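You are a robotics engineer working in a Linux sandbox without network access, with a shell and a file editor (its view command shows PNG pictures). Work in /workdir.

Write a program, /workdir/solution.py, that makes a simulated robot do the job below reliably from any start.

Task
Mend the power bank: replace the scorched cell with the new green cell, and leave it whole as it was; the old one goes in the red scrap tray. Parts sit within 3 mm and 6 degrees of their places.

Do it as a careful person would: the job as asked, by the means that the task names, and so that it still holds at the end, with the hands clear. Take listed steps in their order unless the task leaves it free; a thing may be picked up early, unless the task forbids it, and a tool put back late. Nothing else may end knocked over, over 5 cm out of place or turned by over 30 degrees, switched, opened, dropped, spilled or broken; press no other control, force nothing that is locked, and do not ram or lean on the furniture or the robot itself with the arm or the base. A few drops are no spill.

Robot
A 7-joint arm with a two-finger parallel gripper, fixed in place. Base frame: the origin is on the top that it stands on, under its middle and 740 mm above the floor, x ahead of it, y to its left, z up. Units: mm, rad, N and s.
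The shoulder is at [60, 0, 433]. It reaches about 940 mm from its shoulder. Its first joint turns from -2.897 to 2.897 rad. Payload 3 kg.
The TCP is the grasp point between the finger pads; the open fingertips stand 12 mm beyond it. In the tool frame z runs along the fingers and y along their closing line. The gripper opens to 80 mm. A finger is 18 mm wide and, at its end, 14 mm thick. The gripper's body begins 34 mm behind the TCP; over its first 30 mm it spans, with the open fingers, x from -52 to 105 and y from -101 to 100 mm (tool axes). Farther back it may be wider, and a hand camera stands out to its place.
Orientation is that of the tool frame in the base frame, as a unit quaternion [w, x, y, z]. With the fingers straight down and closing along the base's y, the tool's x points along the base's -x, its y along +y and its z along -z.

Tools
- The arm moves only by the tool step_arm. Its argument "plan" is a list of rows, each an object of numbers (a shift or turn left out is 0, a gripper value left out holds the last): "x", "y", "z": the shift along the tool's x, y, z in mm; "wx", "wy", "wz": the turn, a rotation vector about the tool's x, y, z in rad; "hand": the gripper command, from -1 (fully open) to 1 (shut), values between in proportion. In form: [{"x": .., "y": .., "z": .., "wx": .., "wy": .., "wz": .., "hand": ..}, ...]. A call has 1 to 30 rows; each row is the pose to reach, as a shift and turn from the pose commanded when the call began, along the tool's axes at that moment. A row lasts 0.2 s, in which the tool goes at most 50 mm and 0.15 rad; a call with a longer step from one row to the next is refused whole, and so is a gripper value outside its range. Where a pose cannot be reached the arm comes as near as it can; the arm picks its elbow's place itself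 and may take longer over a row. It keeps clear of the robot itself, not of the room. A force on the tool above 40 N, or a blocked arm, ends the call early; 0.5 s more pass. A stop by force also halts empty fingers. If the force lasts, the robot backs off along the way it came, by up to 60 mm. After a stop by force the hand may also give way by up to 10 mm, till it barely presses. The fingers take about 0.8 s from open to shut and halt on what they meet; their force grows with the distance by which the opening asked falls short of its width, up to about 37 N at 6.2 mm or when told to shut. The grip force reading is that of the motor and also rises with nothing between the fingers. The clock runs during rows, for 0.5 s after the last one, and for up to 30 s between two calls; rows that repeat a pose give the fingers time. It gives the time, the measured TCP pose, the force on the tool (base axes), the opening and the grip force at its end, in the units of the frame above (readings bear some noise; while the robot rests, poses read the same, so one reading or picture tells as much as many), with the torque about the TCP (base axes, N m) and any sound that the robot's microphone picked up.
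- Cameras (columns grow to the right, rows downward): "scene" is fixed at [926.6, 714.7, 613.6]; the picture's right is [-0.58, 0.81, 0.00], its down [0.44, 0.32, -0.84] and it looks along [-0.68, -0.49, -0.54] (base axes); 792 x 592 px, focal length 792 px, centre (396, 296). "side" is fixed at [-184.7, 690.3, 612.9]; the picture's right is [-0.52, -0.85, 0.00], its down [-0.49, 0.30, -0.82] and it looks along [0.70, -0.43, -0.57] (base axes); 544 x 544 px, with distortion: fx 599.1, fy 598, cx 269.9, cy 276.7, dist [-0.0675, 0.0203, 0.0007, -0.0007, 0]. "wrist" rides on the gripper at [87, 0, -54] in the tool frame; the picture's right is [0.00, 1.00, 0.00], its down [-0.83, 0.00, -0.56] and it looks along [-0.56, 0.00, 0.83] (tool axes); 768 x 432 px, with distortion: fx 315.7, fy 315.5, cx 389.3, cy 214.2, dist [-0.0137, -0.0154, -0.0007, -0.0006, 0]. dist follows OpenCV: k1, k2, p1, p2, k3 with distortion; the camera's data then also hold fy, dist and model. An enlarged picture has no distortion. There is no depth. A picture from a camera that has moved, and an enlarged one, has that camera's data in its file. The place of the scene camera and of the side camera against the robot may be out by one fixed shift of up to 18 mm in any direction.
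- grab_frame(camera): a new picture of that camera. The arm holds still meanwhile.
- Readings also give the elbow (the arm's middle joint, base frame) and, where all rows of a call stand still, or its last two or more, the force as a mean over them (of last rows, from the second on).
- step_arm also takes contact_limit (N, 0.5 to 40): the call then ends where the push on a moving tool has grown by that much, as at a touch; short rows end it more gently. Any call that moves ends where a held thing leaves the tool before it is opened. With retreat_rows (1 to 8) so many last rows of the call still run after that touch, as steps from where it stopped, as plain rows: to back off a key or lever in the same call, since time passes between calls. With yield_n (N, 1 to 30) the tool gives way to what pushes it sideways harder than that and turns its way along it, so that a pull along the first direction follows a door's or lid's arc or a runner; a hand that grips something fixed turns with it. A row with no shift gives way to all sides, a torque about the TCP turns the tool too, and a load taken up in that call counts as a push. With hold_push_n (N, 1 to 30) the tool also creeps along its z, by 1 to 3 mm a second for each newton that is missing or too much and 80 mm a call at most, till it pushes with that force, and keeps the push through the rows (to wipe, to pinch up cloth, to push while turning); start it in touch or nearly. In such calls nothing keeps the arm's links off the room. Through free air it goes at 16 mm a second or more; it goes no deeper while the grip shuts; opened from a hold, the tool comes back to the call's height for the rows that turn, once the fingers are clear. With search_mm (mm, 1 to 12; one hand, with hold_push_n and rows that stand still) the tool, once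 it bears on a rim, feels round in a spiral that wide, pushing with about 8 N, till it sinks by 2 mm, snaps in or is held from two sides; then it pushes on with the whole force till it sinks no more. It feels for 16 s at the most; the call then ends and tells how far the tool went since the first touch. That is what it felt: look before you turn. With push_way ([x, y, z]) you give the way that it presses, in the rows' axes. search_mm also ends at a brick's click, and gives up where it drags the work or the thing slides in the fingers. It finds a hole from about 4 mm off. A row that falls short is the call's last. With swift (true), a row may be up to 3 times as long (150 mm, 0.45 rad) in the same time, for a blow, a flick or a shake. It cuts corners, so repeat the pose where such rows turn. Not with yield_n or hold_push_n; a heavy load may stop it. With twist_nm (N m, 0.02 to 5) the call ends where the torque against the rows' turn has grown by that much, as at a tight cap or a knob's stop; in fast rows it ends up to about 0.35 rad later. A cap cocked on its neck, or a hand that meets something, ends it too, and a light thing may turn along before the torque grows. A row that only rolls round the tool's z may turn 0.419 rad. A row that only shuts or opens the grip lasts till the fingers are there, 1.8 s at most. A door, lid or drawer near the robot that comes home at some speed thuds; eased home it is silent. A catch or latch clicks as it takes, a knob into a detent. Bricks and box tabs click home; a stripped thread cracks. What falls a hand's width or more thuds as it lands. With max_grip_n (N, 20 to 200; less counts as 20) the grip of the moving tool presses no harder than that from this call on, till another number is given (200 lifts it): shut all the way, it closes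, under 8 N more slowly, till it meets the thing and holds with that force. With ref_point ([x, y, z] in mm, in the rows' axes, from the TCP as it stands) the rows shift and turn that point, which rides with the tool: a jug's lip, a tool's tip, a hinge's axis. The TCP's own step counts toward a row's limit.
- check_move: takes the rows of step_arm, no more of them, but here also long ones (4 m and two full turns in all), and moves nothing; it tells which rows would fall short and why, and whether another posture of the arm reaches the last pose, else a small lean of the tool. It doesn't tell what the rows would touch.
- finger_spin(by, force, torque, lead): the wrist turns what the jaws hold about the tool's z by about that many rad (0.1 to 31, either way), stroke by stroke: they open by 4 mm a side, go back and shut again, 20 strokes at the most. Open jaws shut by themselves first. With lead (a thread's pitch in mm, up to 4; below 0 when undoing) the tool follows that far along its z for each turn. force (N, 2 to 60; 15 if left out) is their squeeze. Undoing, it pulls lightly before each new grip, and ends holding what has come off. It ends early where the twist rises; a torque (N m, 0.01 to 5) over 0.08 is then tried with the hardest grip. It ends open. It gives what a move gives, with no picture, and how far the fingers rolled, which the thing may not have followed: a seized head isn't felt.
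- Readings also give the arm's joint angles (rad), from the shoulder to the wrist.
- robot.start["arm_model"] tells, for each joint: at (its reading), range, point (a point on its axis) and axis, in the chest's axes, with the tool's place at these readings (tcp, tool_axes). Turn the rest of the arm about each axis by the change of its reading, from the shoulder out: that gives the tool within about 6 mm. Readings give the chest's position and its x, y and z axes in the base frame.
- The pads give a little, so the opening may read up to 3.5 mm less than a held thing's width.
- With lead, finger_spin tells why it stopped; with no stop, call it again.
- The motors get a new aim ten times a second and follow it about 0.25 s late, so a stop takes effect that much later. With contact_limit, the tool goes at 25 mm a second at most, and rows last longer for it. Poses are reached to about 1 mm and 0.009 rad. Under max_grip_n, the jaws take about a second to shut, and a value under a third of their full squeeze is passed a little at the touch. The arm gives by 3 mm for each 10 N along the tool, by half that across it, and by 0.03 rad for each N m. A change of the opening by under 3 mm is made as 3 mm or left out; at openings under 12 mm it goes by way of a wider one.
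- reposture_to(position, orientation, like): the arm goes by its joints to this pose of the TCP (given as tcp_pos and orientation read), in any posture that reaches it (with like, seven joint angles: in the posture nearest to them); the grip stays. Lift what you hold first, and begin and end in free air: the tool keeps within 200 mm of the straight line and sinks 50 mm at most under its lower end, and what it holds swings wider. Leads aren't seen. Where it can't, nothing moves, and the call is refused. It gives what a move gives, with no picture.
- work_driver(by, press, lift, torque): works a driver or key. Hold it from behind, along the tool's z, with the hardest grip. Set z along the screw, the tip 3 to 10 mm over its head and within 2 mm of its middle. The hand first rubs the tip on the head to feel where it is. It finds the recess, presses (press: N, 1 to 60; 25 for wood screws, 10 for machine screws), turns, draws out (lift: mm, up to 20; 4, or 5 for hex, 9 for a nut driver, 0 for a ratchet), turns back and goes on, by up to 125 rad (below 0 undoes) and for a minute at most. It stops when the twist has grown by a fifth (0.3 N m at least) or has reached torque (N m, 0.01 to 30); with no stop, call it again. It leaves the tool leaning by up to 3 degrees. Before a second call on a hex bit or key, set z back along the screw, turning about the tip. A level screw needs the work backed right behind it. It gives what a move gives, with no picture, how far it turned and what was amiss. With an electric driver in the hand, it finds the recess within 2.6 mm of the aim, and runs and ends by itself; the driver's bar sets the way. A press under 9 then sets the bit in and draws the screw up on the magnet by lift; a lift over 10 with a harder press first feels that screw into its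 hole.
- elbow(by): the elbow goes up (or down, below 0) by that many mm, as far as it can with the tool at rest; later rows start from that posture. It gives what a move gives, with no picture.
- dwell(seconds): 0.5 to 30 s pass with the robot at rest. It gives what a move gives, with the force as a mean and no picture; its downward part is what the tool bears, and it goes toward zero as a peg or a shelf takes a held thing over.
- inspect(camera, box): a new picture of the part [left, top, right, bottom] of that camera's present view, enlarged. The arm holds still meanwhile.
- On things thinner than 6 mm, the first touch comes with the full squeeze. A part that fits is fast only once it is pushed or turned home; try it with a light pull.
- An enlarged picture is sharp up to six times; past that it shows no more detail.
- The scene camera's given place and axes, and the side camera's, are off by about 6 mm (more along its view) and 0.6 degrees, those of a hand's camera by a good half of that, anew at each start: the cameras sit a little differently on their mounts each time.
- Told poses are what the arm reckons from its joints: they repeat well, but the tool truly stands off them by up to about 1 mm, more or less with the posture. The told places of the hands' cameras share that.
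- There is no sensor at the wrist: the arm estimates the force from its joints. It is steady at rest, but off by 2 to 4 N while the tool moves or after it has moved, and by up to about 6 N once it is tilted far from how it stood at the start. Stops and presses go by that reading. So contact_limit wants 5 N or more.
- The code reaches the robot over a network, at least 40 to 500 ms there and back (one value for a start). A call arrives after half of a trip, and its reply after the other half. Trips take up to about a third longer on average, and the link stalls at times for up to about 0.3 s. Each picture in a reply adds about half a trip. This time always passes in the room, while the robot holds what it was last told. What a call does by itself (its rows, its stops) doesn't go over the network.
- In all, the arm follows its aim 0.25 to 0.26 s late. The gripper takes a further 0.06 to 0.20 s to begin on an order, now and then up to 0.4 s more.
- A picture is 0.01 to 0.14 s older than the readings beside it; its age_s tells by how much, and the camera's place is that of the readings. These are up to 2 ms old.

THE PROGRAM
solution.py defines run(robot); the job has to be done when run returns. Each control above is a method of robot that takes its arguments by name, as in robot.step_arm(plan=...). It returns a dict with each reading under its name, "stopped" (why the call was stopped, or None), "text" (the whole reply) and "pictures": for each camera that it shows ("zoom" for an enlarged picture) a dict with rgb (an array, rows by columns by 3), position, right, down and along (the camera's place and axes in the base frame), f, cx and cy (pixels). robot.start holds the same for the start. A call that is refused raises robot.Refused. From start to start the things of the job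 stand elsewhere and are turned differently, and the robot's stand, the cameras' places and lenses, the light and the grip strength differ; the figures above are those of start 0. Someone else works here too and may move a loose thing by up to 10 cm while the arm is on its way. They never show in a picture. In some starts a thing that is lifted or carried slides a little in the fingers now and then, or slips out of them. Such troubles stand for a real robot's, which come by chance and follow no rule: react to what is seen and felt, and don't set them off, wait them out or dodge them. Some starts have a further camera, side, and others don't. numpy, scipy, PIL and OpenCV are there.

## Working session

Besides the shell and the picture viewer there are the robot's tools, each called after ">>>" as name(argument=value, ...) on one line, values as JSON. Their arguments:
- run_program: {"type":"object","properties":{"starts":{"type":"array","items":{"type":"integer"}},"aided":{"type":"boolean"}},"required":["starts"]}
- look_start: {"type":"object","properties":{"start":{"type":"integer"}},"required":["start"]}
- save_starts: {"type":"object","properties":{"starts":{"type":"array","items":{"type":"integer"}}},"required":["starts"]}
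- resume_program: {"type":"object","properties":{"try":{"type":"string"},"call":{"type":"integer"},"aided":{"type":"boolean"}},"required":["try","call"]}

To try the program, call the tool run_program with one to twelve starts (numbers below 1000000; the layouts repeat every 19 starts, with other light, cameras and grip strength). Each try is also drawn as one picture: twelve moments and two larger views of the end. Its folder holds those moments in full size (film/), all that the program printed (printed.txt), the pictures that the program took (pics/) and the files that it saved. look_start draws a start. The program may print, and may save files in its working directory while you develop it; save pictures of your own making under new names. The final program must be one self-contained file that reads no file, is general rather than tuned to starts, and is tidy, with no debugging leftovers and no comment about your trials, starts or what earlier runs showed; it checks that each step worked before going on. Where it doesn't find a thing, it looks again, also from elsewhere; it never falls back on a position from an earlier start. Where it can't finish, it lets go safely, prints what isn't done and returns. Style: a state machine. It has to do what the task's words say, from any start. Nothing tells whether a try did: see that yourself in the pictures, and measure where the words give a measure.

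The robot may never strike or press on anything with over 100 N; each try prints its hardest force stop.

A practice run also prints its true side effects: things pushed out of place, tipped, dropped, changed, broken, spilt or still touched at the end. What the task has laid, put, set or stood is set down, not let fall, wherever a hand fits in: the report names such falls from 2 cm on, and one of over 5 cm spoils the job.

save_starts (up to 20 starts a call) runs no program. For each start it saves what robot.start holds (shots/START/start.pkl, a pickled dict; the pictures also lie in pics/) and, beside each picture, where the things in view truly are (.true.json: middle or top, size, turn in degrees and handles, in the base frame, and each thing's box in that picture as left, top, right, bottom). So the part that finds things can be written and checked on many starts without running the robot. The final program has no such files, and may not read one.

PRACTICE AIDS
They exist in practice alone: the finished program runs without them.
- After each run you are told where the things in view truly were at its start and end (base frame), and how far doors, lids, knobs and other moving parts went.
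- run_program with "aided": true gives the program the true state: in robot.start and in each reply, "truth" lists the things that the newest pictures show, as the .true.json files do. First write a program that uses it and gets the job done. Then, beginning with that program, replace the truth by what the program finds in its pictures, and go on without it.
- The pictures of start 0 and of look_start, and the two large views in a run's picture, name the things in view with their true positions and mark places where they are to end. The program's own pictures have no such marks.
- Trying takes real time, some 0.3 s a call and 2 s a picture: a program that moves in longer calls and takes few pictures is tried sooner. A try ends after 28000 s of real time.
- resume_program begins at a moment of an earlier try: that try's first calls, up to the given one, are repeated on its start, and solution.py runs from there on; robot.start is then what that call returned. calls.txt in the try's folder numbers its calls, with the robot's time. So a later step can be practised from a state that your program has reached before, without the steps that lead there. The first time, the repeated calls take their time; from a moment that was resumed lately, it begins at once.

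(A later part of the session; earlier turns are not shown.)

```bash
cd /workdir && cat src/f_job.py
```

```text
# ------------------------------------------------------------- handling parts

HOVER = 45.0                            # the last look is from this far back
CARRY_HEIGHT = TRAVEL_FLOOR - MAT + 3
LOOSE = [8, 8, 4, 0.05, 0.1, 0.2]       # how unsure a spotted pose is
FALLEN = [8, 8, 8, 0.3, 0.3, 0.2]       # and that of a part that may have fallen
STUDIED = [3, 3, 3, 0.1, 0.1, 0.1]      # and that of one seen from close by
IN_HAND = [4, 1, 4, 0.03, 0.2, 0.03]    # how a part may shift in the fingers


class Handling(Bench):
    """Finding, taking and setting down parts."""

    def __init__(self, arm):
        super().__init__(arm)
        self.misses = []                # the tool poses of grips that have failed

    def freedom(self, part, spread):
        """The spread, but for a cell's roll, which doesn't show, and the tray's tilt."""
        tilts = part is not self.tray
        return np.multiply(spread, [1, 1, 1, tilts and not self.is_cell(part), tilts, 1])

    def surroundings(self, part, pose, margin):
        border = [margin, margin, 0]
        return pose @ corners(part.low - border, part.high + border)

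    def candidates(self, pictures, part, frame, half_size, pitch):
        """Fits of the part to pictures, the best first. It may have fallen on other things."""
        spots = []
        for rise in [0] if part is self.tray else range(0, 61, 12):
            level = self.board.p[2] + MAT + part.middle[2] - part.low[2] + rise
            plan = Plan(pictures, frame, half_size, level, pitch)
            base, limits = (self.board, (380, 240)) if rise < 30 else (self.bank, (110, 80))
            local = base.inverse @ plan.points
            allowed = (np.abs(local[..., :2]) < limits).all(2) & (local[..., 1] > -185)
            if part is self.lid:        # the bare strip along the table's edge looks like it
                allowed &= local[..., 1] < BOARD.high[1]
            spots += [(-score, pose) for score, pose in plan.spot(part.shape, allowed)]
        fits, tried = [], []
        for spot in cheapest_first(spots):
            sight = unit(spot.p - pictures[0].camera.p)
            if all(np.linalg.norm(np.cross(sight, spot.p - other)) > 12 for other in tried):
                tried.append(spot.p)
                guesses = [spot @ posture @ Pose(-part.middle) for posture in part.postures]
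                fits += self.fits_near(pictures, part, guesses)
            if len(tried) == 5 or any(fit.support > 0.8 for fit in fits):
                break
        return sorted(fits, key=lambda fit: -fit.support)

    def fits_near(self, pictures, part, guesses):
        """The plausible fits of a part that may have fallen, from each of the guesses."""
        fits, freedom = [], self.freedom(part, FALLEN)
        for guess in guesses:
            fit = fit_shape(pictures, part.shape, guess, freedom, 8)
            if part is self.lid and not has_lid_face(pictures[0], fit.pose):
                fit = fit_shape(pictures, part.shape, fit.pose @ LID_UNDERSIDE, freedom, 4)
            fits.append(fit)
        return [fit for fit in fits if self.may_be(part, fit.pose, pictures)]

    def may_be(self, part, pose, pictures):
        """Rules out sunken poses, other colours, and cells that look like the part."""
        depth = -clearance(pose @ part.points, placed([BOARD, TABLE], self.board))
        twins = {self.new: self.sound_cells(), self.strap: [self.old.pose]}.get(part, [])
        return (depth < (5 if len(pictures) > 1 else 18)
                and has_colours(pictures[0], part.shape, pose)
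                and (part is not self.lid or has_lid_face(pictures[0], pose))
                and (part is not self.strap or has_strap_face(pictures[0], pose))
                and all(np.linalg.norm(twin.p - pose.p) > 12 for twin in twins))

    def study(self, part, guess):
        """Look closely at where the part should be, if need be from two sides.

        Tells whether it is there or near by.
        """
        arm, distance = self.arm, 130 + part.high[0] + 30 * bool(self.arm.load)
        self.view(guess.p, distance)
        views = [arm.look(self.surroundings(part, guess, 30))]
        fit = fit_shape(views, part.shape, guess, self.freedom(part, LOOSE))
        if not (fit.support > 0.75 and self.levelled(part, fit.pose)
                and self.may_be(part, fit.pose, views)):
            views = [arm.look()]
            aside = heading(arm.aim) - np.sign(polar(arm.aim)[2]) * np.pi / 2
            self.view(guess.p, distance, aside, 0.1)
            views.append(arm.look())
            fits = self.candidates(views, part, flat(*guess.p), (130, 130), 1.5)
            fits += self.fits_near(views, part, [fit.pose])
            if part is self.lid:        # so deep that a search from above mistakes its level
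                drops = np.arange(0, max((guess @ part.points)[:, 2].min(), 1), 10)
                fits += self.fits_near(views, part, [guess + UP * -drop for drop in drops])
            fit = max(fits, key=lambda fit: fit.support, default=None)
            if fit is None or fit.support < 0.45:
                return False
        pose = self.levelled(part, fit.pose) or fit.pose
        if not self.is_cell(part) and pose.R[:, 0] @ (part.pose or guess).R[:, 0] < 0:
            pose = pose @ HALF_TURN
        part.pose, part.views = (part is self.lid and face_lid(views[0], pose)) or pose, views
        return True

    def overviews(self):
        """Pictures of the whole board from one place after another."""
        for x, y, yaw in [(-120, 0, np.pi / 2), (120, 0, np.pi / 2), (-220, 40, 0),
                          (220, 40, np.pi), (0, 60, -np.pi / 2)]:
            self.view(self.board @ [x, y, MAT], 330, self.board.yaw + yaw)
            yield self.arm.look()

    def find(self, part):
        """Find the part where it was, or else anywhere on and round the board."""
        if part.pose is not None and self.study(part, part.pose):
            return
        for picture in self.overviews():
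            for fit in self.candidates([picture], part, self.board, (380, 240), 2.0)[:1]:
                if fit.support > 0.3 and self.study(part, fit.pose):
                    return
        raise Missing(f"the {part.name} is not to be found")

    def confirm(self, part):
        """Check from where the hand is that the part has stayed, and refine its pose."""
        views = [self.arm.look(self.surroundings(part, part.pose, 12))]
        level = self.levelled(part, part.pose)
        if level:
            fit = fit_shape(views, part.shape, level, [3, 3, 0, 0, 0, 0.1], 4)
        else:
            views += part.views[:2]
            fit = fit_shape(views, part.shape, part.pose, self.freedom(part, STUDIED), 4)
        if fit.support < 0.4:
            part.views = []
            raise Setback(f"the {part.name} is not where it was expected")
        part.pose, part.views = fit.pose, views

    def levelled(self, part, pose):
        """The pose made exact, if the part lies flat on the board or in its place; else None."""
        pose = rolled_up(pose) if self.is_cell(part) else pose
        heights = [MAT - part.low[2]]
        if part.home and span(pose.p, (self.bank @ part.home).p) < 5:
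            heights.append(part.home.p[2])
        for z in self.bank.p[2] + np.array(heights):
            if abs(pose.p[2] - z) < 2.5 and pose.tilt < 0.05:
                return flat(*pose.p[:2], z, pose.yaw)
        return None

    def sight_bank(self):
        """The pose of the open bank, as it looks from where the hand is."""
        fit = fit_shape([self.arm.look(self.bank @ VISE[0].points)], OPEN_BANK, self.bank,
                        [1, 1, 0, 0, 0, 0.015 * (self.arm.load is not self.lid)], 4)
        if fit.support < 0.45 or span(fit.pose.p, self.bank.p) > 2.5:
            self.find_bank()
            raise Setback("the vise was not where it was expected")
        return fit.pose

    def find_bank(self):
        """Find the vise anew, and with it what lies on it."""
        for distance, swing in [(260, 0), (360, np.pi / 2), (360, -np.pi / 2)]:
            self.view(self.bank.p, distance, heading(self.arm.aim) + swing)
            picture = self.arm.look()
            plan = Plan([picture], self.bank, (220, 220), self.bank.p[2] + 20, 2.0)
            near = np.linalg.norm(plan.points - self.bank.p, axis=2) < 115
            for guess in [self.bank] + [pose for _, pose in plan.spot(VISE, near)]:
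                yaw = self.bank.yaw + wrap(guess.yaw - self.bank.yaw, np.pi)
                fit = fit_shape([picture], OPEN_BANK, flat(*guess.p[:2], self.bank.p[2], yaw),
                                [8, 8, 0, 0, 0, 0.2], 10)
                if fit.support > 0.75:
                    for part in (self.lid, self.strap, self.old, self.new):
                        if part.pose is not None and self.over_bank(part):
                            part.pose = fit.pose @ self.bank.inverse @ part.pose
                    self.bank = fit.pose
                    return
        if self.arm.load:               # it may hide the vise
            self.park()

    def measure_hold(self):
        """See how the part sits in the fingers; an unclear picture changes nothing."""
        arm, part = self.arm, self.arm.load
        guess = arm.pose @ arm.hold
        picture = arm.look(self.surroundings(part, guess, 5))
        lengthwise = abs(arm.hold.R[0, 0]) > 0.5
        spread = self.freedom(part, IN_HAND if lengthwise else [1, 4, 4, 0, 0.03, 0.03])
        fit = fit_shape([picture], part.shape, guess, spread, 4)
        for pitch in (0, 0.25, -0.25):
            if fit.support < 0.65:
                swung = arm.pose @ turn(y=pitch) @ arm.hold
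                other = fit_shape([picture], part.shape, swung, spread, 10)
                if other.support > fit.support + 0.15:
                    fit = other
        if fit.support > 0.4:
            hold = arm.pose.inverse @ fit.pose
            arm.hold = rolled_up(hold, -UP) if self.is_cell(part) else hold

    def grasp_pose(self, part, grip):
        pose = rolled_up(part.pose) if self.is_cell(part) else part.pose
        return pose @ turn(z=grip.skew) @ grip.pose @ Pose(-self.arm.offset)

    def approach(self, part, grips):
        """Go to just above the part, for the best grip that is free and in reach."""
        arm, boxes, options = self.arm, self.obstacles(part), []
        for grip in grips:
            grasp = self.grasp_pose(part, grip)
            if grasp.tilt < STEEP_ENOUGH or (
                    grip.skew and not self.room_to_turn(part, grip.skew, boxes)):
                continue
            hover = grasp @ Pose([0, 0, -HOVER])
            hover += UP * max(TRAVEL_FLOOR + 2 - headroom(hover, arm.width), 0)
            tools = [pose @ Pose(arm.offset) for pose in [hover] + leg(hover, grasp, 8, 1)]
            gap = self.room_for_hand(tools, grip.opening, boxes)
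            closing = np.concatenate([tools[-1] @ both_fingers(opening)
                                      for opening in np.linspace(grip.width + 2, grip.opening, 4)])
            if gap is not None and (gap > -8 if self.over_bank(part)
                                    else gap > 0.5 and clearance(closing, boxes) > 0):
                near = [miss for miss in self.misses if np.linalg.norm(miss.p - grasp.p) < 50]
                alike = [miss for miss in near if np.linalg.norm(miss.p - grasp.p) < 7
                         and abs(miss.R[:, 1] @ grasp.R[:, 1]) > 0.95]
                risk = max(4 - gap, 0) * (1 + len(near)) + 3 * len(alike)
                reversal = bool(part.grip) and not same_way(grip, part.grip)
                effort = 2 * strain(grasp) + 0.9 * reversal + 0.1 * abs(polar(grasp)[2])
                options.append((grip.cost + risk + effort, (grip, hover, grasp)))
        for grip, hover, grasp in cheapest_first(options):
            way = self.route(hover, grasp)
            if way:
                arm.follow(*way)
                return grip
        raise Obstructed(f"there is no way to grip the {part.name}")

    def grasp(self, part, grip):
        """From above the part: go down round it and shut the fingers."""
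        arm, grasp = self.arm, self.grasp_pose(part, grip)
        self.misses.append(grasp)
        part.views = []
        arm.jaws(grip.opening)
        back = grasp @ Pose([0, 0, (grip.pose.inverse @ part.points)[:, 2].min() - FINGERTIP - 4])
        arm.follow(back)
        if not arm.feel(grasp.p - back.p, 7, 3):
            arm.settle(grasp, (1.5, 0.6, 0.5))
        elif np.linalg.norm(arm.pose.p - grasp.p) < 2:
            arm.step([arm.pose + UP * 0.6])
        else:
            self.blocked.append(Box(part.pose, part.low, part.high))
            raise Obstructed(f"the fingers met something on the way to the {part.name}")
        arm.jaws(0)
        if abs(arm.width - grip.width) > 2:
            arm.jaws(grip.opening)
            raise Setback(f"the fingers missed the {part.name}")
        self.misses.pop()
        part.width = arm.width
        arm.load, arm.hold = part, Pose(arm.offset) @ grip.pose.inverse
        arm.snapped = False
        arm.follow(arm.pose)

    def lift(self, height):
        """Draw the held part straight up, out of its catch if it has one."""
        self.arm.step([self.arm.aim + UP * z for z in np.arange(1, 9) * 1.5])
        self.arm.follow(self.arm.aim + UP * (height - 12))
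        self.measure_hold()

    def take(self, part):
        """Pick up a part that has just been found."""
        grip = self.approach(part, part.grips)
        self.confirm(part)
        lowest = (part.pose @ part.points)[:, 2].min()
        self.grasp(part, grip)
        self.lift(max(TRAVEL_FLOOR + 3 - lowest, 18))

    def carry(self, pose, height, *then):
        """Bring the held part to so high over the pose. Tells whether there is a way."""
        tool = pose @ self.arm.hold.inverse
        way = self.route(tool + UP * height, tool, *then)
        if way:
            self.arm.follow(*way)
            self.measure_hold()
        return bool(way)

    def set_down(self, pose, opening):
        """From above the pose: lower the held part till it bears, and let go."""
        arm, part = self.arm, self.arm.load
        tool = pose @ arm.hold.inverse
        arm.follow(tool.at_height(arm.aim.p[2]))
        if not arm.feel(UP * (tool.p[2] + 6 - arm.aim.p[2]), 7, 5):
            arm.feel(-UP * 14, 5)
        if arm.pose.p[2] > tool.p[2] + 7:
            self.blocked.append(Box(pose, part.low, part.high))
            arm.follow(tool + UP * (CARRY_HEIGHT + 15))
            raise Obstructed(f"something is in the way of the {part.name}")
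        self.let_go(opening)

    def let_go(self, opening):
        arm = self.arm
        arm.step([arm.pose + UP * 0.3])
        arm.release(opening)
        arm.follow(arm.aim @ Pose([0, 0, -HOVER]))

    def park(self):
        """Set the held part down on a free place of the board."""
        part = self.arm.load
        for posture, lying in self.set_down_postures(part):
< truncated lines 295-320 >
..., 0.0, -80, 170), (0.0, 0.5, -100, 170), (0.0, -0.1, 90, 170),
    (1.0, 0.3, 0, 150), (1.8, 0.0, 60, 170), (1.8, 0.55, -70, 200)]
LID_CLEAR = 33.0                        # so high over its place a part is clear of the bank
STRAP_CLEAR = 19.0
NUDGES = [(0, 0), (0.5, 0.6), (-0.5, -0.6), (0, 0), (0.7, -0.5), (-0.7, 0.5),
          (0, 1.2), (0, -1.2), (1.5, 0), (-1.5, 0)]


class Job(Handling):
    """The state machine. Each state does one step and names the next one."""

    STEPS = {
        "survey": "finding the power bank",
        "calibrate": "measuring the power bank",
        "take_stock": "finding the new cell and the scrap tray",
        "remove_lid": "taking off the lid",
        "read_bay": "telling which cell is scorched",
        "remove_strap": "taking off the strap",
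        "scrap_old_cell": "putting the scorched cell in the scrap tray",
        "insert_new_cell": "putting in the new cell",
        "fit_strap": "putting the strap back",
        "fit_lid": "putting the lid back",
        "final_check": "checking the result",
    }
    TRIES = 14                          # for each step
    SEARCHES = 5                        # vain ones, in all

    def __init__(self, robot):
        super().__init__(Arm(robot))
        self.robot = robot
        self.troubles = (Setback, robot.Refused, ValueError)    # the last from a degenerate fit

    def run(self):
        state, tries, searches = "survey", Counter(), 0
        while state != "done" and tries[state] < self.TRIES and searches < self.SEARCHES:
            tries[state] += 1
            try:
                state = getattr(self, state)()
            except self.troubles as trouble:
                print(f"While {self.STEPS[state]}: {trouble}.")
                searches += isinstance(trouble, Missing)
                self.back_off()
                if isinstance(trouble, Obstructed):
                    self.look_round()
        self.withdraw()
        if state == "done":
            print("The power bank is mended and the scorched cell is in the scrap tray.")
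        else:
            names = list(self.STEPS)
            print("Not done:", "; ".join(self.STEPS[name] for name in names[names.index(state):]))

    def back_off(self):
        """After a setback: rise clear of everything, keeping what is held."""
        arm = self.arm
        lowest = (arm.pose @ self.hand_points())[:, 2].min()
        with suppress(*self.troubles):
            if lowest < 70:
                drawn_back = arm.pose @ Pose([0, 0, -min(70 - lowest, 25)])
                arm.follow(drawn_back + UP * max(45 - lowest, 0))
        with suppress(*self.troubles):
            self.unwind()

    def look_round(self):
        """Find anew the things that lie loose on the board."""
        for part in (self.lid, self.strap, self.new, self.tray):
            if part is not self.arm.load and part.pose is not None and not self.over_bank(part):
                with suppress(*self.troubles):
                    self.find(part)

    def withdraw(self):
        """Set down whatever is still held, and take the hand away."""
        arm = self.arm
        for _ in range(3):
            with suppress(*self.troubles):
                if arm.load:
                    self.park()
                break
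            self.back_off()
        with suppress(*self.troubles):
            if arm.load:
                arm.feel(-UP * arm.pose.p[2], 7, 5)
                self.let_go(min(arm.width + 10, WIDE_OPEN))
            arm.follow(arm.aim.at_height(max(arm.aim.p[2], 220)))

    # The states, in their order.

    def survey(self):
        """Find the closed bank and which way it points."""
        arm = self.arm
        arm.jaws(WIDE_OPEN)
        for rough in self.sightings():
            self.view(rough.p, 250, polar(rough)[1], 0.45)
            picture = arm.look().balance()
            for guess in spot_closed_bank(picture)[:1]:
                picture = arm.look(self.surroundings(self.lid, guess, 20))
                fit = fit_shape([picture], LID, guess, [10, 10, 5, 0, 0, 0.2], 12)
                lid = face_lid(picture, fit.pose)
                if fit.support > 0.5 and lid:
                    self.board = self.bank = lid @ LID_HOME.inverse
                    self.lid.pose = lid
                    return "calibrate"
        raise Missing("no power bank is in sight")

    def sightings(self):
        """Rough places of the lid: from the fixed cameras, then from a sweep of the hand's."""
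        for name in ("scene", "side"):
            if name in self.robot.start["pictures"]:
                data = self.robot.grab_frame(camera=name)["pictures"][name]
                yield from spot_closed_bank(Picture(data, Eye()).balance())[:1]
        for bearing in np.radians([30, -30, 80, -80]):
            target = flat(*SHOULDER[:2], 0, bearing) @ [450, 0, 0]
            self.view(target, 480, bearing, 0.45)
            yield from spot_closed_bank(self.arm.look().balance())[:1]

    def calibrate(self):
        """Fit the hand camera's error and the bank's pose to views from all round."""
        pictures, bearing = [], polar(self.bank)[1]
        for twist, pitch, sidestep, distance in CALIBRATION_VIEWS:
            yaw = bearing + np.pi / 4 + twist
            target = (self.bank @ LID_HOME).p + turn(z=yaw) @ [0, sidestep, 0]
            self.view(target, distance, yaw, pitch)
            pictures.append(self.arm.look(self.bank @ corners((-85, -50, MAT), (85, 50, 50))))
        fit = Fit(self.bank, 0)
        for shape, reach in [(CLOSED_BANK[2:3], 22), (CLOSED_BANK, 6), (CLOSED_BANK, 2)]:
            fit = fit_shape(pictures, shape, fit.pose,
                            [8, 8, 6, 0, 0, 0.05, 5, 5, 5, 0.01, 0.01, 0.01], reach)
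        if fit.support < 0.4:
            self.arm.eye.error = Pose()
            self.find_bank()
            raise Setback("the views of the bank don't agree")
        self.board = self.bank = fit.pose
        for part in (self.lid, self.strap):
            part.pose = self.bank @ part.home
        return "take_stock"

    def take_stock(self):
        """Make sure of the new cell and the tray before the bank is opened."""
        for picture in self.overviews():
            for part in (self.new, self.tray):
                if part.pose is None:
                    fits = self.candidates([picture], part, self.board, (380, 240), 2.0)
                    if fits and fits[0].support > 0.5:
                        part.pose = fits[0].pose
            if self.new.pose is not None and self.tray.pose is not None:
                return "remove_lid"
        for part in (self.new, self.tray):
            self.find(part)
        return "remove_lid"

    def remove_lid(self):
        self.remove(self.lid, LID_CLEAR)
        return "read_bay"

    def read_bay(self):
        """The scorched cell is the one that is not green."""
        self.view(self.bank @ [5, 0, 45], 170)
        bank = self.sight_bank()
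        picture = self.arm.look(bank @ VISE[0].points)
        wrapper = box_points((-18, -6, 7), (0, 6, 7), 1.5)
        green = [picture.colour_at("green", bank @ seat @ wrapper).mean() for seat in SEATS]
        if abs(green[0] - green[1]) < 0.15:
            raise Setback("the cells look alike")
        self.old.home = self.new.home = SEATS[int(np.argmin(green))]
        for part in (self.old, self.strap):
            part.pose, part.views = self.bank @ part.home, [picture]
        return "remove_strap"

    def remove_strap(self):
        self.remove(self.strap, STRAP_CLEAR)
        return "scrap_old_cell"

    def remove(self, part, height):
        """Pull a part off the bank and park it."""
        if not self.arm.load:
            if not part.views:
                self.find(part)
            if self.is_home(part):
                self.pull_off(part, height)
            else:
                self.find_bank()
                self.find(part)
                if self.is_home(part):
                    raise Setback("the vise has been moved")
                if not self.over_bank(part):
                    return
                self.take(part)
        self.park()
        self.confirm(part)

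    def pull_off(self, part, height):
        """Lift the lid or strap out of its catch, noting just where it sat."""
        arm = self.arm
        part.grip = self.approach(part, [grip for grip in part.grips if grip.cost == 0])
        self.confirm(part)
        self.grasp(part, part.grip)
        self.measure_hold()
        arm.offset[1] = arm.hold.p[1]
        seated = arm.pose @ arm.hold
        seated = seated @ Pose([(seated.inverse @ part.pose).p[0] / 2, 0, 0])
        self.lift(height)
        home = self.sight_bank().inverse @ seated
        if np.linalg.norm(home.p - part.home.p) < 2.5 and angle_between(home, part.home) < 0.025:
            part.home = home

    def scrap_old_cell(self):
        arm, old = self.arm, self.old
        self.find(self.tray)
        if not arm.load:
            if not old.views:
                if self.tray_is_filled():
                    return "final_check" if self.is_home(self.lid) else "insert_new_cell"
                self.find(old)
            if self.is_home(old):
                self.draw_old_cell()
            else:
                self.take(old)
        middle = self.tray.pose @ [0, 0, TRAY_FLOOR + CELL_RADIUS]
        poses = sorted((flat(*middle, self.tray.pose.yaw + yaw) for yaw in (0, np.pi)),
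                       key=lambda pose: abs(polar(pose @ arm.hold.inverse)[2] - polar(arm.aim)[2]))
        pose = next((pose for pose in poses if self.carry(pose, 34)), None)
        if pose is None:
            raise Setback("the scrap tray is out of reach")
        self.confirm(self.tray)
        if span(self.tray.pose.p, middle) > 6:
            raise Setback("the scrap tray has been moved")
        self.set_down(pose, old.width + 9)
        return "scrap_old_cell"

    def tray_is_filled(self):
        """Whether the picture just taken of the tray shows a cell on its floor."""
        tray, picture = self.tray.pose, self.tray.views[0]
        height = tray.p[2] + TRAY_FLOOR + CELL_RADIUS
        plan = Plan([picture], flat(*tray.p, tray.yaw), (54, 32), height, 1.0)
        inside = (np.abs(tray.inverse @ plan.points)[..., :2] < [46, 24]).all(2)
        for contrast, guess in plan.spot(SCRAP, inside):
            fit = fit_shape([picture], SCRAP, guess @ Pose([-5, 0, 0]), [8, 8, 4, 0, 0.1, 0.2], 8)
            if contrast > 0.33 and abs(fit.pose.p[2] - height) < 10:
                self.old.pose = fit.pose
                return True
        return False

    def draw_old_cell(self):
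        """Take the scorched cell out of its seat, after feeling how deep it lies."""
        arm, old = self.arm, self.old
        old.pose = self.bank @ old.home
        grip = self.approach(old, bay_grips(old.home))
        self.new.grip = next(other for other in self.new.grips if same_way(other, grip))
        old.pose = self.sight_bank() @ old.home
        touch = self.grasp_pose(old, grip) @ Pose([0, 0, -BAY_DEPTH - CELL_RADIUS])
        arm.jaws(0)
        arm.follow(touch @ Pose([0, 0, -6]))
        if arm.feel(touch.R[:, 2] * 12, 5, 1.0):
            arm.offset[2] -= np.clip((touch.inverse @ arm.pose).p[2], -3, 3)
        arm.follow(touch @ Pose([0, 0, -7]))
        self.grasp(old, grip)
        self.lift(22)

    def insert_new_cell(self):
        arm, new = self.arm, self.new
        if not arm.load:
            self.find(new)
            if self.is_home(new, 8) and self.cells_match():
                return "fit_strap"
            self.take(new)
        seat = new.home @ lean(new.home)
        if not (self.fits_bay() and self.carry(self.bank @ seat, 26) and self.fits_bay()):
            self.park()
            raise Setback("the new cell has to be gripped anew")
        tool = self.sight_bank() @ seat @ arm.hold.inverse
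        too_deep = max(FINGERTIP + arm.offset[2] - arm.hold.p[2] - BAY_DEPTH, 0)
        arm.follow(tool + UP * 16)
        arm.feel(-UP * (16 - too_deep), 5)
        self.let_go(BAY_OPENING)
        return "insert_new_cell"

    def cells_match(self):
        """Whether the new cell lies as the sound one does, seen from aslant."""
        new = self.new
        self.view(new.pose.p, 130, pitch=0.0)
        picture = self.arm.look(self.bank @ corners((-25, -32, 35), (55, 32, 55)))
        ends = np.array([[-30, 0, 0], [30, 0, 0]])
        errors = {}
        for seat in SEATS:
            fit = fit_shape([picture], new.shape, self.bank @ seat, [3, 3, 3, 0, 0.1, 0.1], 5)
            errors[seat] = fit.pose @ ends - (self.bank @ seat) @ ends
            if fit.support < 0.5:
                return False
        return np.linalg.norm(np.subtract(*errors.values()), axis=1).max() < 2.5

    def fits_bay(self):
        """Whether the cell is so held that the fingers pass the clips and the post."""
        hold = self.arm.hold
        return abs(hold.R[0, 0]) > 0.992 and abs(hold.inverse.p[0] - BAY_GRIP_X) < 7

    def fit_strap(self):
        self.refit(self.strap, STRAP_CLEAR, 11)
        return "fit_lid"

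    def fit_lid(self):
        self.refit(self.lid, LID_CLEAR, 22)
        return "final_check"

    def refit(self, part, height, free):
        """Put a part back and press it till it snaps.

        It is brought to `height` over its place, and meets nothing down to `free` over it.
        """
        arm = self.arm
        if not arm.load:
            self.find(part)
            if not self.is_home(part):
                self.take(part)
        if arm.load:
            square = arm.hold.R[2, 2] < -0.97 and abs(arm.hold.p[0]) < 15
            if not (square and self.carry(self.bank @ part.home, height)):
                self.park()
                raise Setback(f"the {part.name} has to be gripped anew")
            bank = self.sight_bank()
            for nudge in NUDGES:
                tool = bank @ Pose([*nudge, 0]) @ part.home @ arm.hold.inverse
                arm.follow(tool + UP * free)
                arm.feel(-UP * (free + 4), 7)
                if arm.pose.p[2] < tool.p[2] + 3:
                    break
                arm.follow(arm.pose.at_height(tool.p[2] + free))
                self.measure_hold()
            else:
                raise Setback(f"the {part.name} catches on the way down")
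            arm.feel(-UP * 15, 24, 1.0)
            self.let_go(part.width + 12)
            self.confirm(part)
        if not arm.snapped:
            self.press_home(part)
        self.find(part)
        if not self.is_home(part, 2.5):
            raise Setback(f"the {part.name} is not in its place")

    def final_check(self):
        self.find(self.tray)
        if not self.tray_is_filled():
            self.old.views = []
            return "scrap_old_cell"
        self.find(self.lid)
        return "done" if self.is_home(self.lid) else "fit_lid"


def run(robot):
    Job(robot).run()
```

```bash
cd /workdir && sed -n 290,325p src/f_job.py; cat src/e_bench.py
```

```text
    def park(self):
        """Set the held part down on a free place of the board."""
        part = self.arm.load
        for posture, lying in self.set_down_postures(part):
            tried = []
            for pose, regrasp in self.free_places(part, posture, lying):
                if len(tried) == 25 or any(
                        span(pose.p, other.p) <= 35 and angle_between(pose, other) <= 0.1
                        for other in tried):
                    continue
                if self.carry(pose, CARRY_HEIGHT, regrasp):
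                    return self.set_down(pose, min(part.width + 14, WIDE_OPEN))
                tried.append(pose)
        raise Setback(f"there is no place for the {part.name}")

    def press_home(self, part):
        """Press on the middle of the lid or strap with the shut fingertips."""
        arm = self.arm
        self.approach(part, either_way(Pose([0, 0, FINGERTIP]), 0, 0))
        arm.jaws(0)
        arm.feel(-UP * (HOVER - 6), 7, 5)
        arm.feel(-UP * 22, 28, 1.0)
        arm.follow(arm.aim + UP * HOVER)
        part.views = []


# -------------------------------------------------------------------- the job

CALIBRATION_VIEWS = [                   # wrist turn, pitch, sidestep, distance
    (-1.7, 0.5, 80, 190), (-0.9, 0.0, -80, 170), (0.0, 0.5, -100, 170), (0.0, -0.1, 90, 170),
    (1.0, 0.3, 0, 150), (1.8, 0.0, 60, 170), (1.8, 0.55, -70, 200)]
LID_CLEAR = 33.0                        # so high over its place a part is clear of the bank
STRAP_CLEAR = 19.0
NUDGES = [(0, 0), (0.5, 0.6), (-0.5, -0.6), (0, 0), (0.7, -0.5), (-0.7, 0.5),
          (0, 1.2), (0, -1.2), (1.5, 0), (-1.5, 0)]


# ---------------------------------------------------------------------- grips

# The tool's pose in the part's frame; the grip of least cost is the one to prefer.
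# Jaws that come down askew turn the part by that angle as they shut.
Grip = namedtuple("Grip", "pose width opening cost skew")


def either_way(pose, width, opening, cost=0.0, skew=0.0):
    """A grip from above at the pose, with the camera toward either end."""
    return [Grip(pose @ HAND_DOWN @ way, width, opening, cost, skew) for way in (Pose(), HALF_TURN)]


def same_way(a, b):
    """Whether two grips don't turn the camera toward opposite ends of the part."""
    return a.pose.R[0, 0] * b.pose.R[0, 0] >= 0


def across(y, z):
    """The place of a grip whose fingers close along the part's x."""
    return flat(0, y, z, np.pi / 2)


def lid_grips():
    """From above; from aslant by an end, to right it in two quarter turns; or to shift it."""
    width = 58.6
    for x, z, opening in product((0, 18, -18, 38, -38), (-10, 1), (74, 65)):
        cost = abs(x) / 50 + (z + 10) / 8 + (74 - opening) / 10
        yield from either_way(Pose([x, 0, z]), width, opening, cost)
        yield from either_way(LID_UNDERSIDE @ Pose([x, 0, z]), width, opening, cost + 20)
    for side, (pitch, z) in product((1, -1), [(np.pi / 4, -7), (3 * np.pi / 4, -20)]):
        yield from either_way(Pose([side * 35, 0, z]) @ turn(y=side * pitch), width, 72, 6 * pitch)


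def strap_grips():
    """By its ends or across it; from aslant, to right it when it has toppled; or to shift it."""
    length, width, thickness = 47.0, 14.5, 5.0
    plate, middle = Pose([0, 0, -3]), Pose([0, 0, -7.85])
    for opening in (60, 53):
        yield from either_way(Pose([0, 0, 3.6]), length, opening, (60 - opening) / 10)
    for y in (0, 13, -13):
        yield from either_way(across(y, 4.5), width, 25, 1.5 + abs(y) / 13)
    for y, roll in product((0, 10, -10), (0.45, -0.45)):
        yield from either_way(plate @ Pose([0, y, 0]) @ turn(x=roll) @ across(0, 8), width, 25, 4)
    for side, pitch in product((1, -1), np.arange(0.2, 3.2, 0.07)):
        for x, z in [(3.5, 9.5), (7.8, 10.8)]:
            pose = plate @ turn(y=side * pitch) @ Pose([side * x, 0, z])
            yield from either_way(pose, length, 56, 2 + 2 * pitch + x / 5)
    for y in (0, 13, -13, 22, -22):
        yield from either_way(plate @ turn(y=np.pi) @ across(y, 10.5), width, 25, 9)
    for side, pitch in product((1, -1), (np.pi / 2, 1.28)):
        sideways = turn(y=side * pitch)
        yield from either_way(middle @ sideways @ across(0, 7), width, 25, 11 - pitch)
        for y, z in product((17, -17, 24, -24), (10, 15)):
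            cost = 10 - pitch + z / 10
            yield from either_way(plate @ sideways @ across(y, z), thickness, 14, cost)


# A finger is thicker than the gap between the cells, so in the bank a cell is
# held with the hand leaning outward and the tips just past the cell's middle.
CELL_RADIUS = 9.2
CELL_WIDTH, CELL_LENGTH = 17.0, 64.0    # as the jaws read them
BAY_LEAN = np.radians(22)
BAY_OPENING = 22.5
BAY_DEPTH = 2.7
BAY_GRIP_X = -4.0                       # between the clips and the strap's post


def lean(seat):
    return turn(x=-np.sign(seat.p[1]) * BAY_LEAN)


def bay_grips(seat):
    pose = lean(seat) @ Pose([BAY_GRIP_X, 0, FINGERTIP - BAY_DEPTH])
    return either_way(pose, CELL_WIDTH, BAY_OPENING, 1.5)


def cell_grips():
    """Grips that suit the bank, then others to shift a cell that leaves no room for those."""
    for roll, opening in [(0, 32), (0, 25), (0.12, 25), (-0.12, 25), (0.21, 24), (-0.21, 24)]:
        for x in (0, 4, -5):
            pose = turn(x=roll) @ Pose([BAY_GRIP_X + x, 0, FINGERTIP - 5 + 12 * abs(roll)])
            cost = 2 * abs(roll) + (32 - opening + abs(x)) / 20
            yield from either_way(pose, CELL_WIDTH, opening, cost)
    for seat in SEATS:
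        yield from bay_grips(seat)
    for pitch, depth in [(0, 4), (0.35, 4), (-0.35, 4), (0.55, 2.7), (-0.55, 2.7),
                         (0.72, 1.5), (-0.72, 1.5)]:
        slant, cost = turn(y=pitch) @ Pose([0, 0, FINGERTIP - depth]), 3.5 + 3 * pitch ** 2
        for x in (0, 11, -11, 20, -20):
            yield from either_way(Pose([x, 0, 0]) @ slant, CELL_WIDTH, 26, cost + abs(x) / 40)
        for y in (0, 5, -5):
            yield from either_way(across(y, 0) @ slant, CELL_LENGTH, 74, cost + 0.5 + abs(y) / 10)
        for skew, opening in [(0.5, 42), (-0.5, 42), (0.95, 68), (-0.95, 68)]:
            yield from either_way(slant, CELL_WIDTH, opening, cost + 2 + 2 * abs(skew), skew)
    for x in (BAY_GRIP_X, 7, -15):      # by the very tips, which stay above the board's cradles
        yield from either_way(Pose([x, 0, FINGERTIP + 0.5]), CELL_WIDTH, 26, 9 + abs(x) / 40)


# ------------------------------------------------------------------ the bench

Box = namedtuple("Box", "frame low high rounding", defaults=[0.0])

TABLE = Box(Pose(), (-900, -900, -500), (900, 900, 0))
BOARD = Box(Pose(), (-260, -165, -500), (260, 135, MAT))
CRADLES = [Box(Pose([x, y, 0]), (-4, -14, 0), (4, 14, 15))
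           for x in (-192, -148.5) for y in (9.5, -46.5, -102.5)]
STUDS = [Box(Pose([165.5, y, 0]), (-6, -6, 0), (6, 6, 18)) for y in (-96, -63)]
LEAFLET_ZONE = Box(Pose([0, -172, 0]) @ turn(x=0.58), (-340, -300, -50), (340, 0, 350))
VISE_BOXES = [Box(Pose(), (x0, -y, 0), (x1, y, top)) for x0, x1, y, top in [
    (-80, 80, 45, 20), (-73, 73, 18, 34),                       # foot and jaws
    (-57, 57, 30, 36), (-56, -23, 27, 44),                      # case and circuit board
    (-20, -6, 27, 52), (39, 52, 27, 52), (26, 36, 5, 52)]]      # clips and post
TRAY_WALLS = [Box(Pose(), (x0, y0, 0), (x1, y1, 26)) for x0, x1, y0, y1 in
              [(-58, -53, -35, 35), (53, 58, -35, 35), (-58, 58, -35, -31), (-58, 58, 31, 35)]]
TRAY_FLOOR = 4.0
TRAVEL_FLOOR = 40.0                     # above whatever may lie on the board
BLIND_FLOOR = 300.0                     # above whatever may stand on the table
STEEP_ENOUGH = 2.28                     # the least tilt of a hand that takes a part


def placed(boxes, pose):
    return [box._replace(frame=pose @ box.frame) for box in boxes]


def clearance(points, boxes):
    """The least distance of each set of points from the boxes, negative inside one."""
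    least = np.full(points.shape[:-2], np.inf)
    columns = points.reshape(-1, 3).T
    for box in boxes:
        low, high = np.array([box.low, box.high], float)[..., None]
        local = box.frame.R.T @ (columns - box.frame.p[:, None])
        outside = np.abs(local - (low + high) / 2) - (high - low) / 2
        distance = np.sqrt((np.maximum(outside, 0) ** 2).sum(0)) + np.minimum(outside.max(0), 0)
        least = np.minimum(least, distance.reshape(points.shape[:-1]).min(-1) - box.rounding)
    return least


def rolled_up(pose, up=UP):
    """The pose turned about its own x till its z is nearest to `up`."""
    y = unit(np.cross(up, pose.R[:, 0]))
    return Pose(pose.p, np.c_[pose.R[:, 0], y, np.cross(pose.R[:, 0], y)])


def headroom(tool, opening):
    """How high the lowest point of the hand is."""
    return (tool @ np.r_[HAND_BODY, both_fingers(opening)])[:, 2].min()


class Bench:
    """Where things are, and which ways and places are free."""

    def __init__(self, arm):
        self.arm = arm
        self.board = None
        self.bank = None
        leaning = [turn(y=0.35), turn(y=-0.35)]
        askew = [turn(x=0.45), turn(x=-0.45)]
        fallen = [turn(y=1.45), turn(y=-1.45), turn(y=np.pi)]
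        self.lid = Part("lid", LID, lid_grips(), leaning + askew, LID_HOME)
        self.strap = Part("strap", STRAP, strap_grips(), fallen + askew, STRAP_HOME)
        self.old = Part("scorched cell", cell_shape("brown"), cell_grips(), leaning)
        self.new = Part("new cell", cell_shape("green"), cell_grips(), leaning)
        self.tray = Part("scrap tray", TRAY)
        self.blocked = []               # places where something unknown was met

    def is_cell(self, part):
        return part in (self.old, self.new)

    def sound_cells(self):
        """The poses of the bank's cells that are not known to be scorched."""
        return [self.bank @ seat for seat in SEATS if seat is not self.new.home]

    def obstacles(self, target=None):
        """Boxes round all that is known, but for the part to be gripped and the load."""
        if self.board is None:
            return []
        boxes = placed(CRADLES + STUDS + [LEAFLET_ZONE], self.board) + placed(VISE_BOXES, self.bank)
        boxes += [Box(pose, (-25, 0, 0), (25, 0, 0), CELL_RADIUS) for pose in self.sound_cells()]
        for part in (self.lid, self.strap, self.old, self.new, self.tray):
            if part.pose is None or part in (target, self.arm.load):
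                continue
            if part is self.tray and target and span(target.pose.p, part.pose.p) < 60:
                boxes += placed(TRAY_WALLS, part.pose)
            else:
                boxes.append(Box(part.pose, part.low, part.high))
        return boxes

    def over_bank(self, part):
        """Whether any of the part lies on the vise."""
        outline = (self.bank.inverse @ part.pose) @ box_points(part.low, part.high)
        return clearance(outline * [1, 1, 0], VISE_BOXES[:1]) < 2

    def is_home(self, part, slack=4.0):
        """Whether the part is so near its place in the bank, and the right way round."""
        local = (self.bank @ part.home).inverse @ part.pose
        if self.is_cell(part):
            local = rolled_up(local)
        elif part is self.strap and local.R[0, 0] < 0:
            local = local @ HALF_TURN
        points = corners(part.low, part.high)
        return np.linalg.norm(local @ points - points, axis=1).max() < slack

    def hand_points(self):
        points = [HAND_BODY, both_fingers(self.arm.width)]
        if self.arm.load:
            points.append(self.arm.hold @ box_points(self.arm.load.low, self.arm.load.high))
        return np.concatenate(points)

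    def room_for_hand(self, tools, opening, boxes):
        """The least gap round the fingers at these tool poses, or None where the hand can't be.

        The hand's body and the ground are known with a margin, so their gaps count thrice.
        """
        fingers, body = (np.concatenate([tool @ points for tool in tools])
                         for points in (both_fingers(opening), HAND_BODY))
        ground = placed([BOARD, TABLE], self.board)
        rest = min(clearance(body, boxes + ground), clearance(fingers, ground))
        return min(clearance(fingers, boxes), 3 * rest) if rest > 0.3 else None

    def room_to_turn(self, cell, angle, boxes):
        """Whether a cell can swing round its middle by the angle."""
        axis = box_points((-24, 0, 0), (24, 0, 0))
        swept = [rolled_up(cell.pose) @ turn(z=share * angle) @ axis for share in (0.5, 1)]
        return clearance(np.concatenate(swept), boxes) > CELL_RADIUS - 1

    def route(self, goal, *then):
        """The lowest free way to the goal from which the arm can go on, or None."""
        if abs(polar(goal)[2]) > np.radians(155):
            return None
        start, hand, boxes = self.arm.aim, self.hand_points(), self.obstacles()
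        floor, checks = BLIND_FLOOR if self.board is None else TRAVEL_FLOOR, 0
        for height in np.arange(min(start.p[2], goal.p[2]), 420, 8):
            a = start.at_height(max(start.p[2], height))
            for b in [goal, goal.at_height(height)] if height > goal.p[2] else [goal]:
                swept = np.concatenate([pose @ hand for pose in [a] + leg(a, b, 15, 0.15)])
                if swept[:, 2].min() < floor or clearance(swept, boxes) < 7:
                    continue
                way = ([a] if height > start.p[2] else []) + ([goal] if b is goal else [b, goal])
                if self.arm.can_follow(way + list(then)):
                    return way
                checks += 1
                if checks > 1:
                    return None
        return None

    def view(self, target, distance, yaw=None, pitch=0.5):
        """Bring the hand camera over the target, as near to the wish as it can be."""
        yaw = heading(self.arm.aim) if yaw is None else yaw
        hand, boxes, options = self.hand_points(), self.obstacles(), []
        swings = np.arange(-5, 7) * np.pi / 6
        for swing, nod, farther in product(swings, (0, -0.25, 0.25, -0.5), (0, 50)):
            pose = self.arm.vantage(target, distance + farther, yaw + swing, pitch + nod)
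            options.append((abs(swing) + 4 * abs(nod) + farther / 40 + 2 * strain(pose), pose))
        for pose in cheapest_first(options)[:40]:
            points = pose @ hand
            if points[:, 2].min() > TRAVEL_FLOOR and clearance(points, boxes) > 15:
                way = self.route(pose)
                if way:
                    return self.arm.follow(*way)
        raise Setback("there is no place to look from")

    def unwind(self):
        """If the forearm has rolled over, the arm reaches little: turn it back, high up."""
        arm = self.arm
        roll, bend = arm.reading["joint angles"][4:6]
        if arm.load or self.board is None or abs(roll) < 1.5 or bend > 0:
            return
        spot = self.board @ [0, 60, BLIND_FLOOR]
        outward = flat(*spot, polar(Pose(spot))[1])
        hand = turn(z=heading(arm.aim) - polar(arm.aim)[1]) @ HAND_DOWN
        for slant in (0.5, 0.3, 0.7):
            way = self.route(outward @ turn(y=-slant) @ hand)
            if way:
                arm.follow(*way)
                return arm.reposture(outward @ hand)

    def set_down_postures(self, part):
        """How the hand can set the held part on level 0 and how it will then lie, upright first."""
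        tool = self.arm.hold.inverse
        for side in np.array([0, 1, -1, 2]) * np.pi / 2:
            for slant, gap in product((0, 0.1, -0.1, 0.2, -0.2, 0.3, -0.3), (0, 3)):
                posture = part.resting(turn(y=side + slant), gap)
                if headroom(posture @ tool, part.width + 14) > 1 and (posture @ tool).tilt > 2:
                    yield posture, part.resting(turn(y=side), 0)
                    break

    def stands(self, part):
        """Level tops for the part, each with the obstacles there and its cost.

        On the parked lid the hand has room to lean, as it must to right the strap.
        """
        yield Box(self.board @ Pose([0, 0, MAT]), (-252, -140), (252, 127)), self.obstacles(), 0
        if part is self.strap and self.lid.pose.tilt < 0.03:
            yield Box(self.lid.pose, (-50, -27), (50, 27)), self.obstacles(self.lid), 100

    def free_places(self, part, posture, lying):
        """Where the held part can be set down, each with the tool's pose to take it up again."""
        reserved = list(self.blocked)
        if part is not self.new and self.new.pose is not None:
            reserved.append(Box(self.new.pose, (-50, -35, -9), (50, 35, 9)))
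        tool = posture @ self.arm.hold.inverse
        grips = [grip for grip in part.grips if (lying @ grip.pose).tilt > STEEP_ENOUGH
                 and headroom(lying @ grip.pose, grip.opening) > 1]
        if not grips:
            return []
        grip = min(grips, key=lambda grip: grip.cost - (grip is part.grip)
                   + 0.01 * angle_between(tool, lying @ grip.pose))
        tools = tool, lying @ grip.pose
        outline = lying @ box_points(part.low, part.high, 12)
        bodies = [(outline, 1), (tools[0] @ both_fingers(min(part.width + 14, WIDE_OPEN)), 1),
                  (tools[1] @ both_fingers(grip.opening), 1),
                  (tools[0] @ HAND_BODY, 3), (tools[1] @ HAND_BODY, 3)]
        # The lid stays in line with the bank, so that it can't tip off it sideways.
        # Small parts go to the open side, away from the leaflet and the cradles.
        low, high = (-30, 24) if part is self.lid else (48, 84)
        options = []
        for (top, boxes, cost), yaw in product(self.stands(part), np.arange(-3, 5) * np.pi / 4):
            spots = np.array(list(product(range(-240, 241, 12), range(-120, 121, 12), [0])))
            there = (spots[:, None] + turn(z=yaw) @ outline)[..., :2]
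            gaps = np.where(((there > top.low) & (there < top.high)).all((1, 2)), 22.0, 0.0)
            for points, weight in bodies:
                spots, gaps = spots[gaps > 5], gaps[gaps > 5]
                there = top.frame @ (spots[:, None] + turn(z=yaw) @ points)
                gaps = np.minimum(gaps, weight * clearance(there, boxes + reserved))
            for spot, gap in zip(spots[gaps > 5], gaps[gaps > 5]):
                place = top.frame @ flat(*spot, yaw)
                awkward = sum(strain(place @ tool) for tool in tools)
                far = span(place.p, self.bank.p) + 0.3 * span(place.p, self.arm.aim.p)
                astray = max(low - spot[1], spot[1] - high, 0)
                demerit = far + 2 * astray + 40 * abs(yaw) - 7 * gap + 1000 * np.cbrt(awkward)
                if awkward < 3:
                    options.append((cost + demerit, (place @ posture, place @ tools[1])))
        return cheapest_first(options)
```

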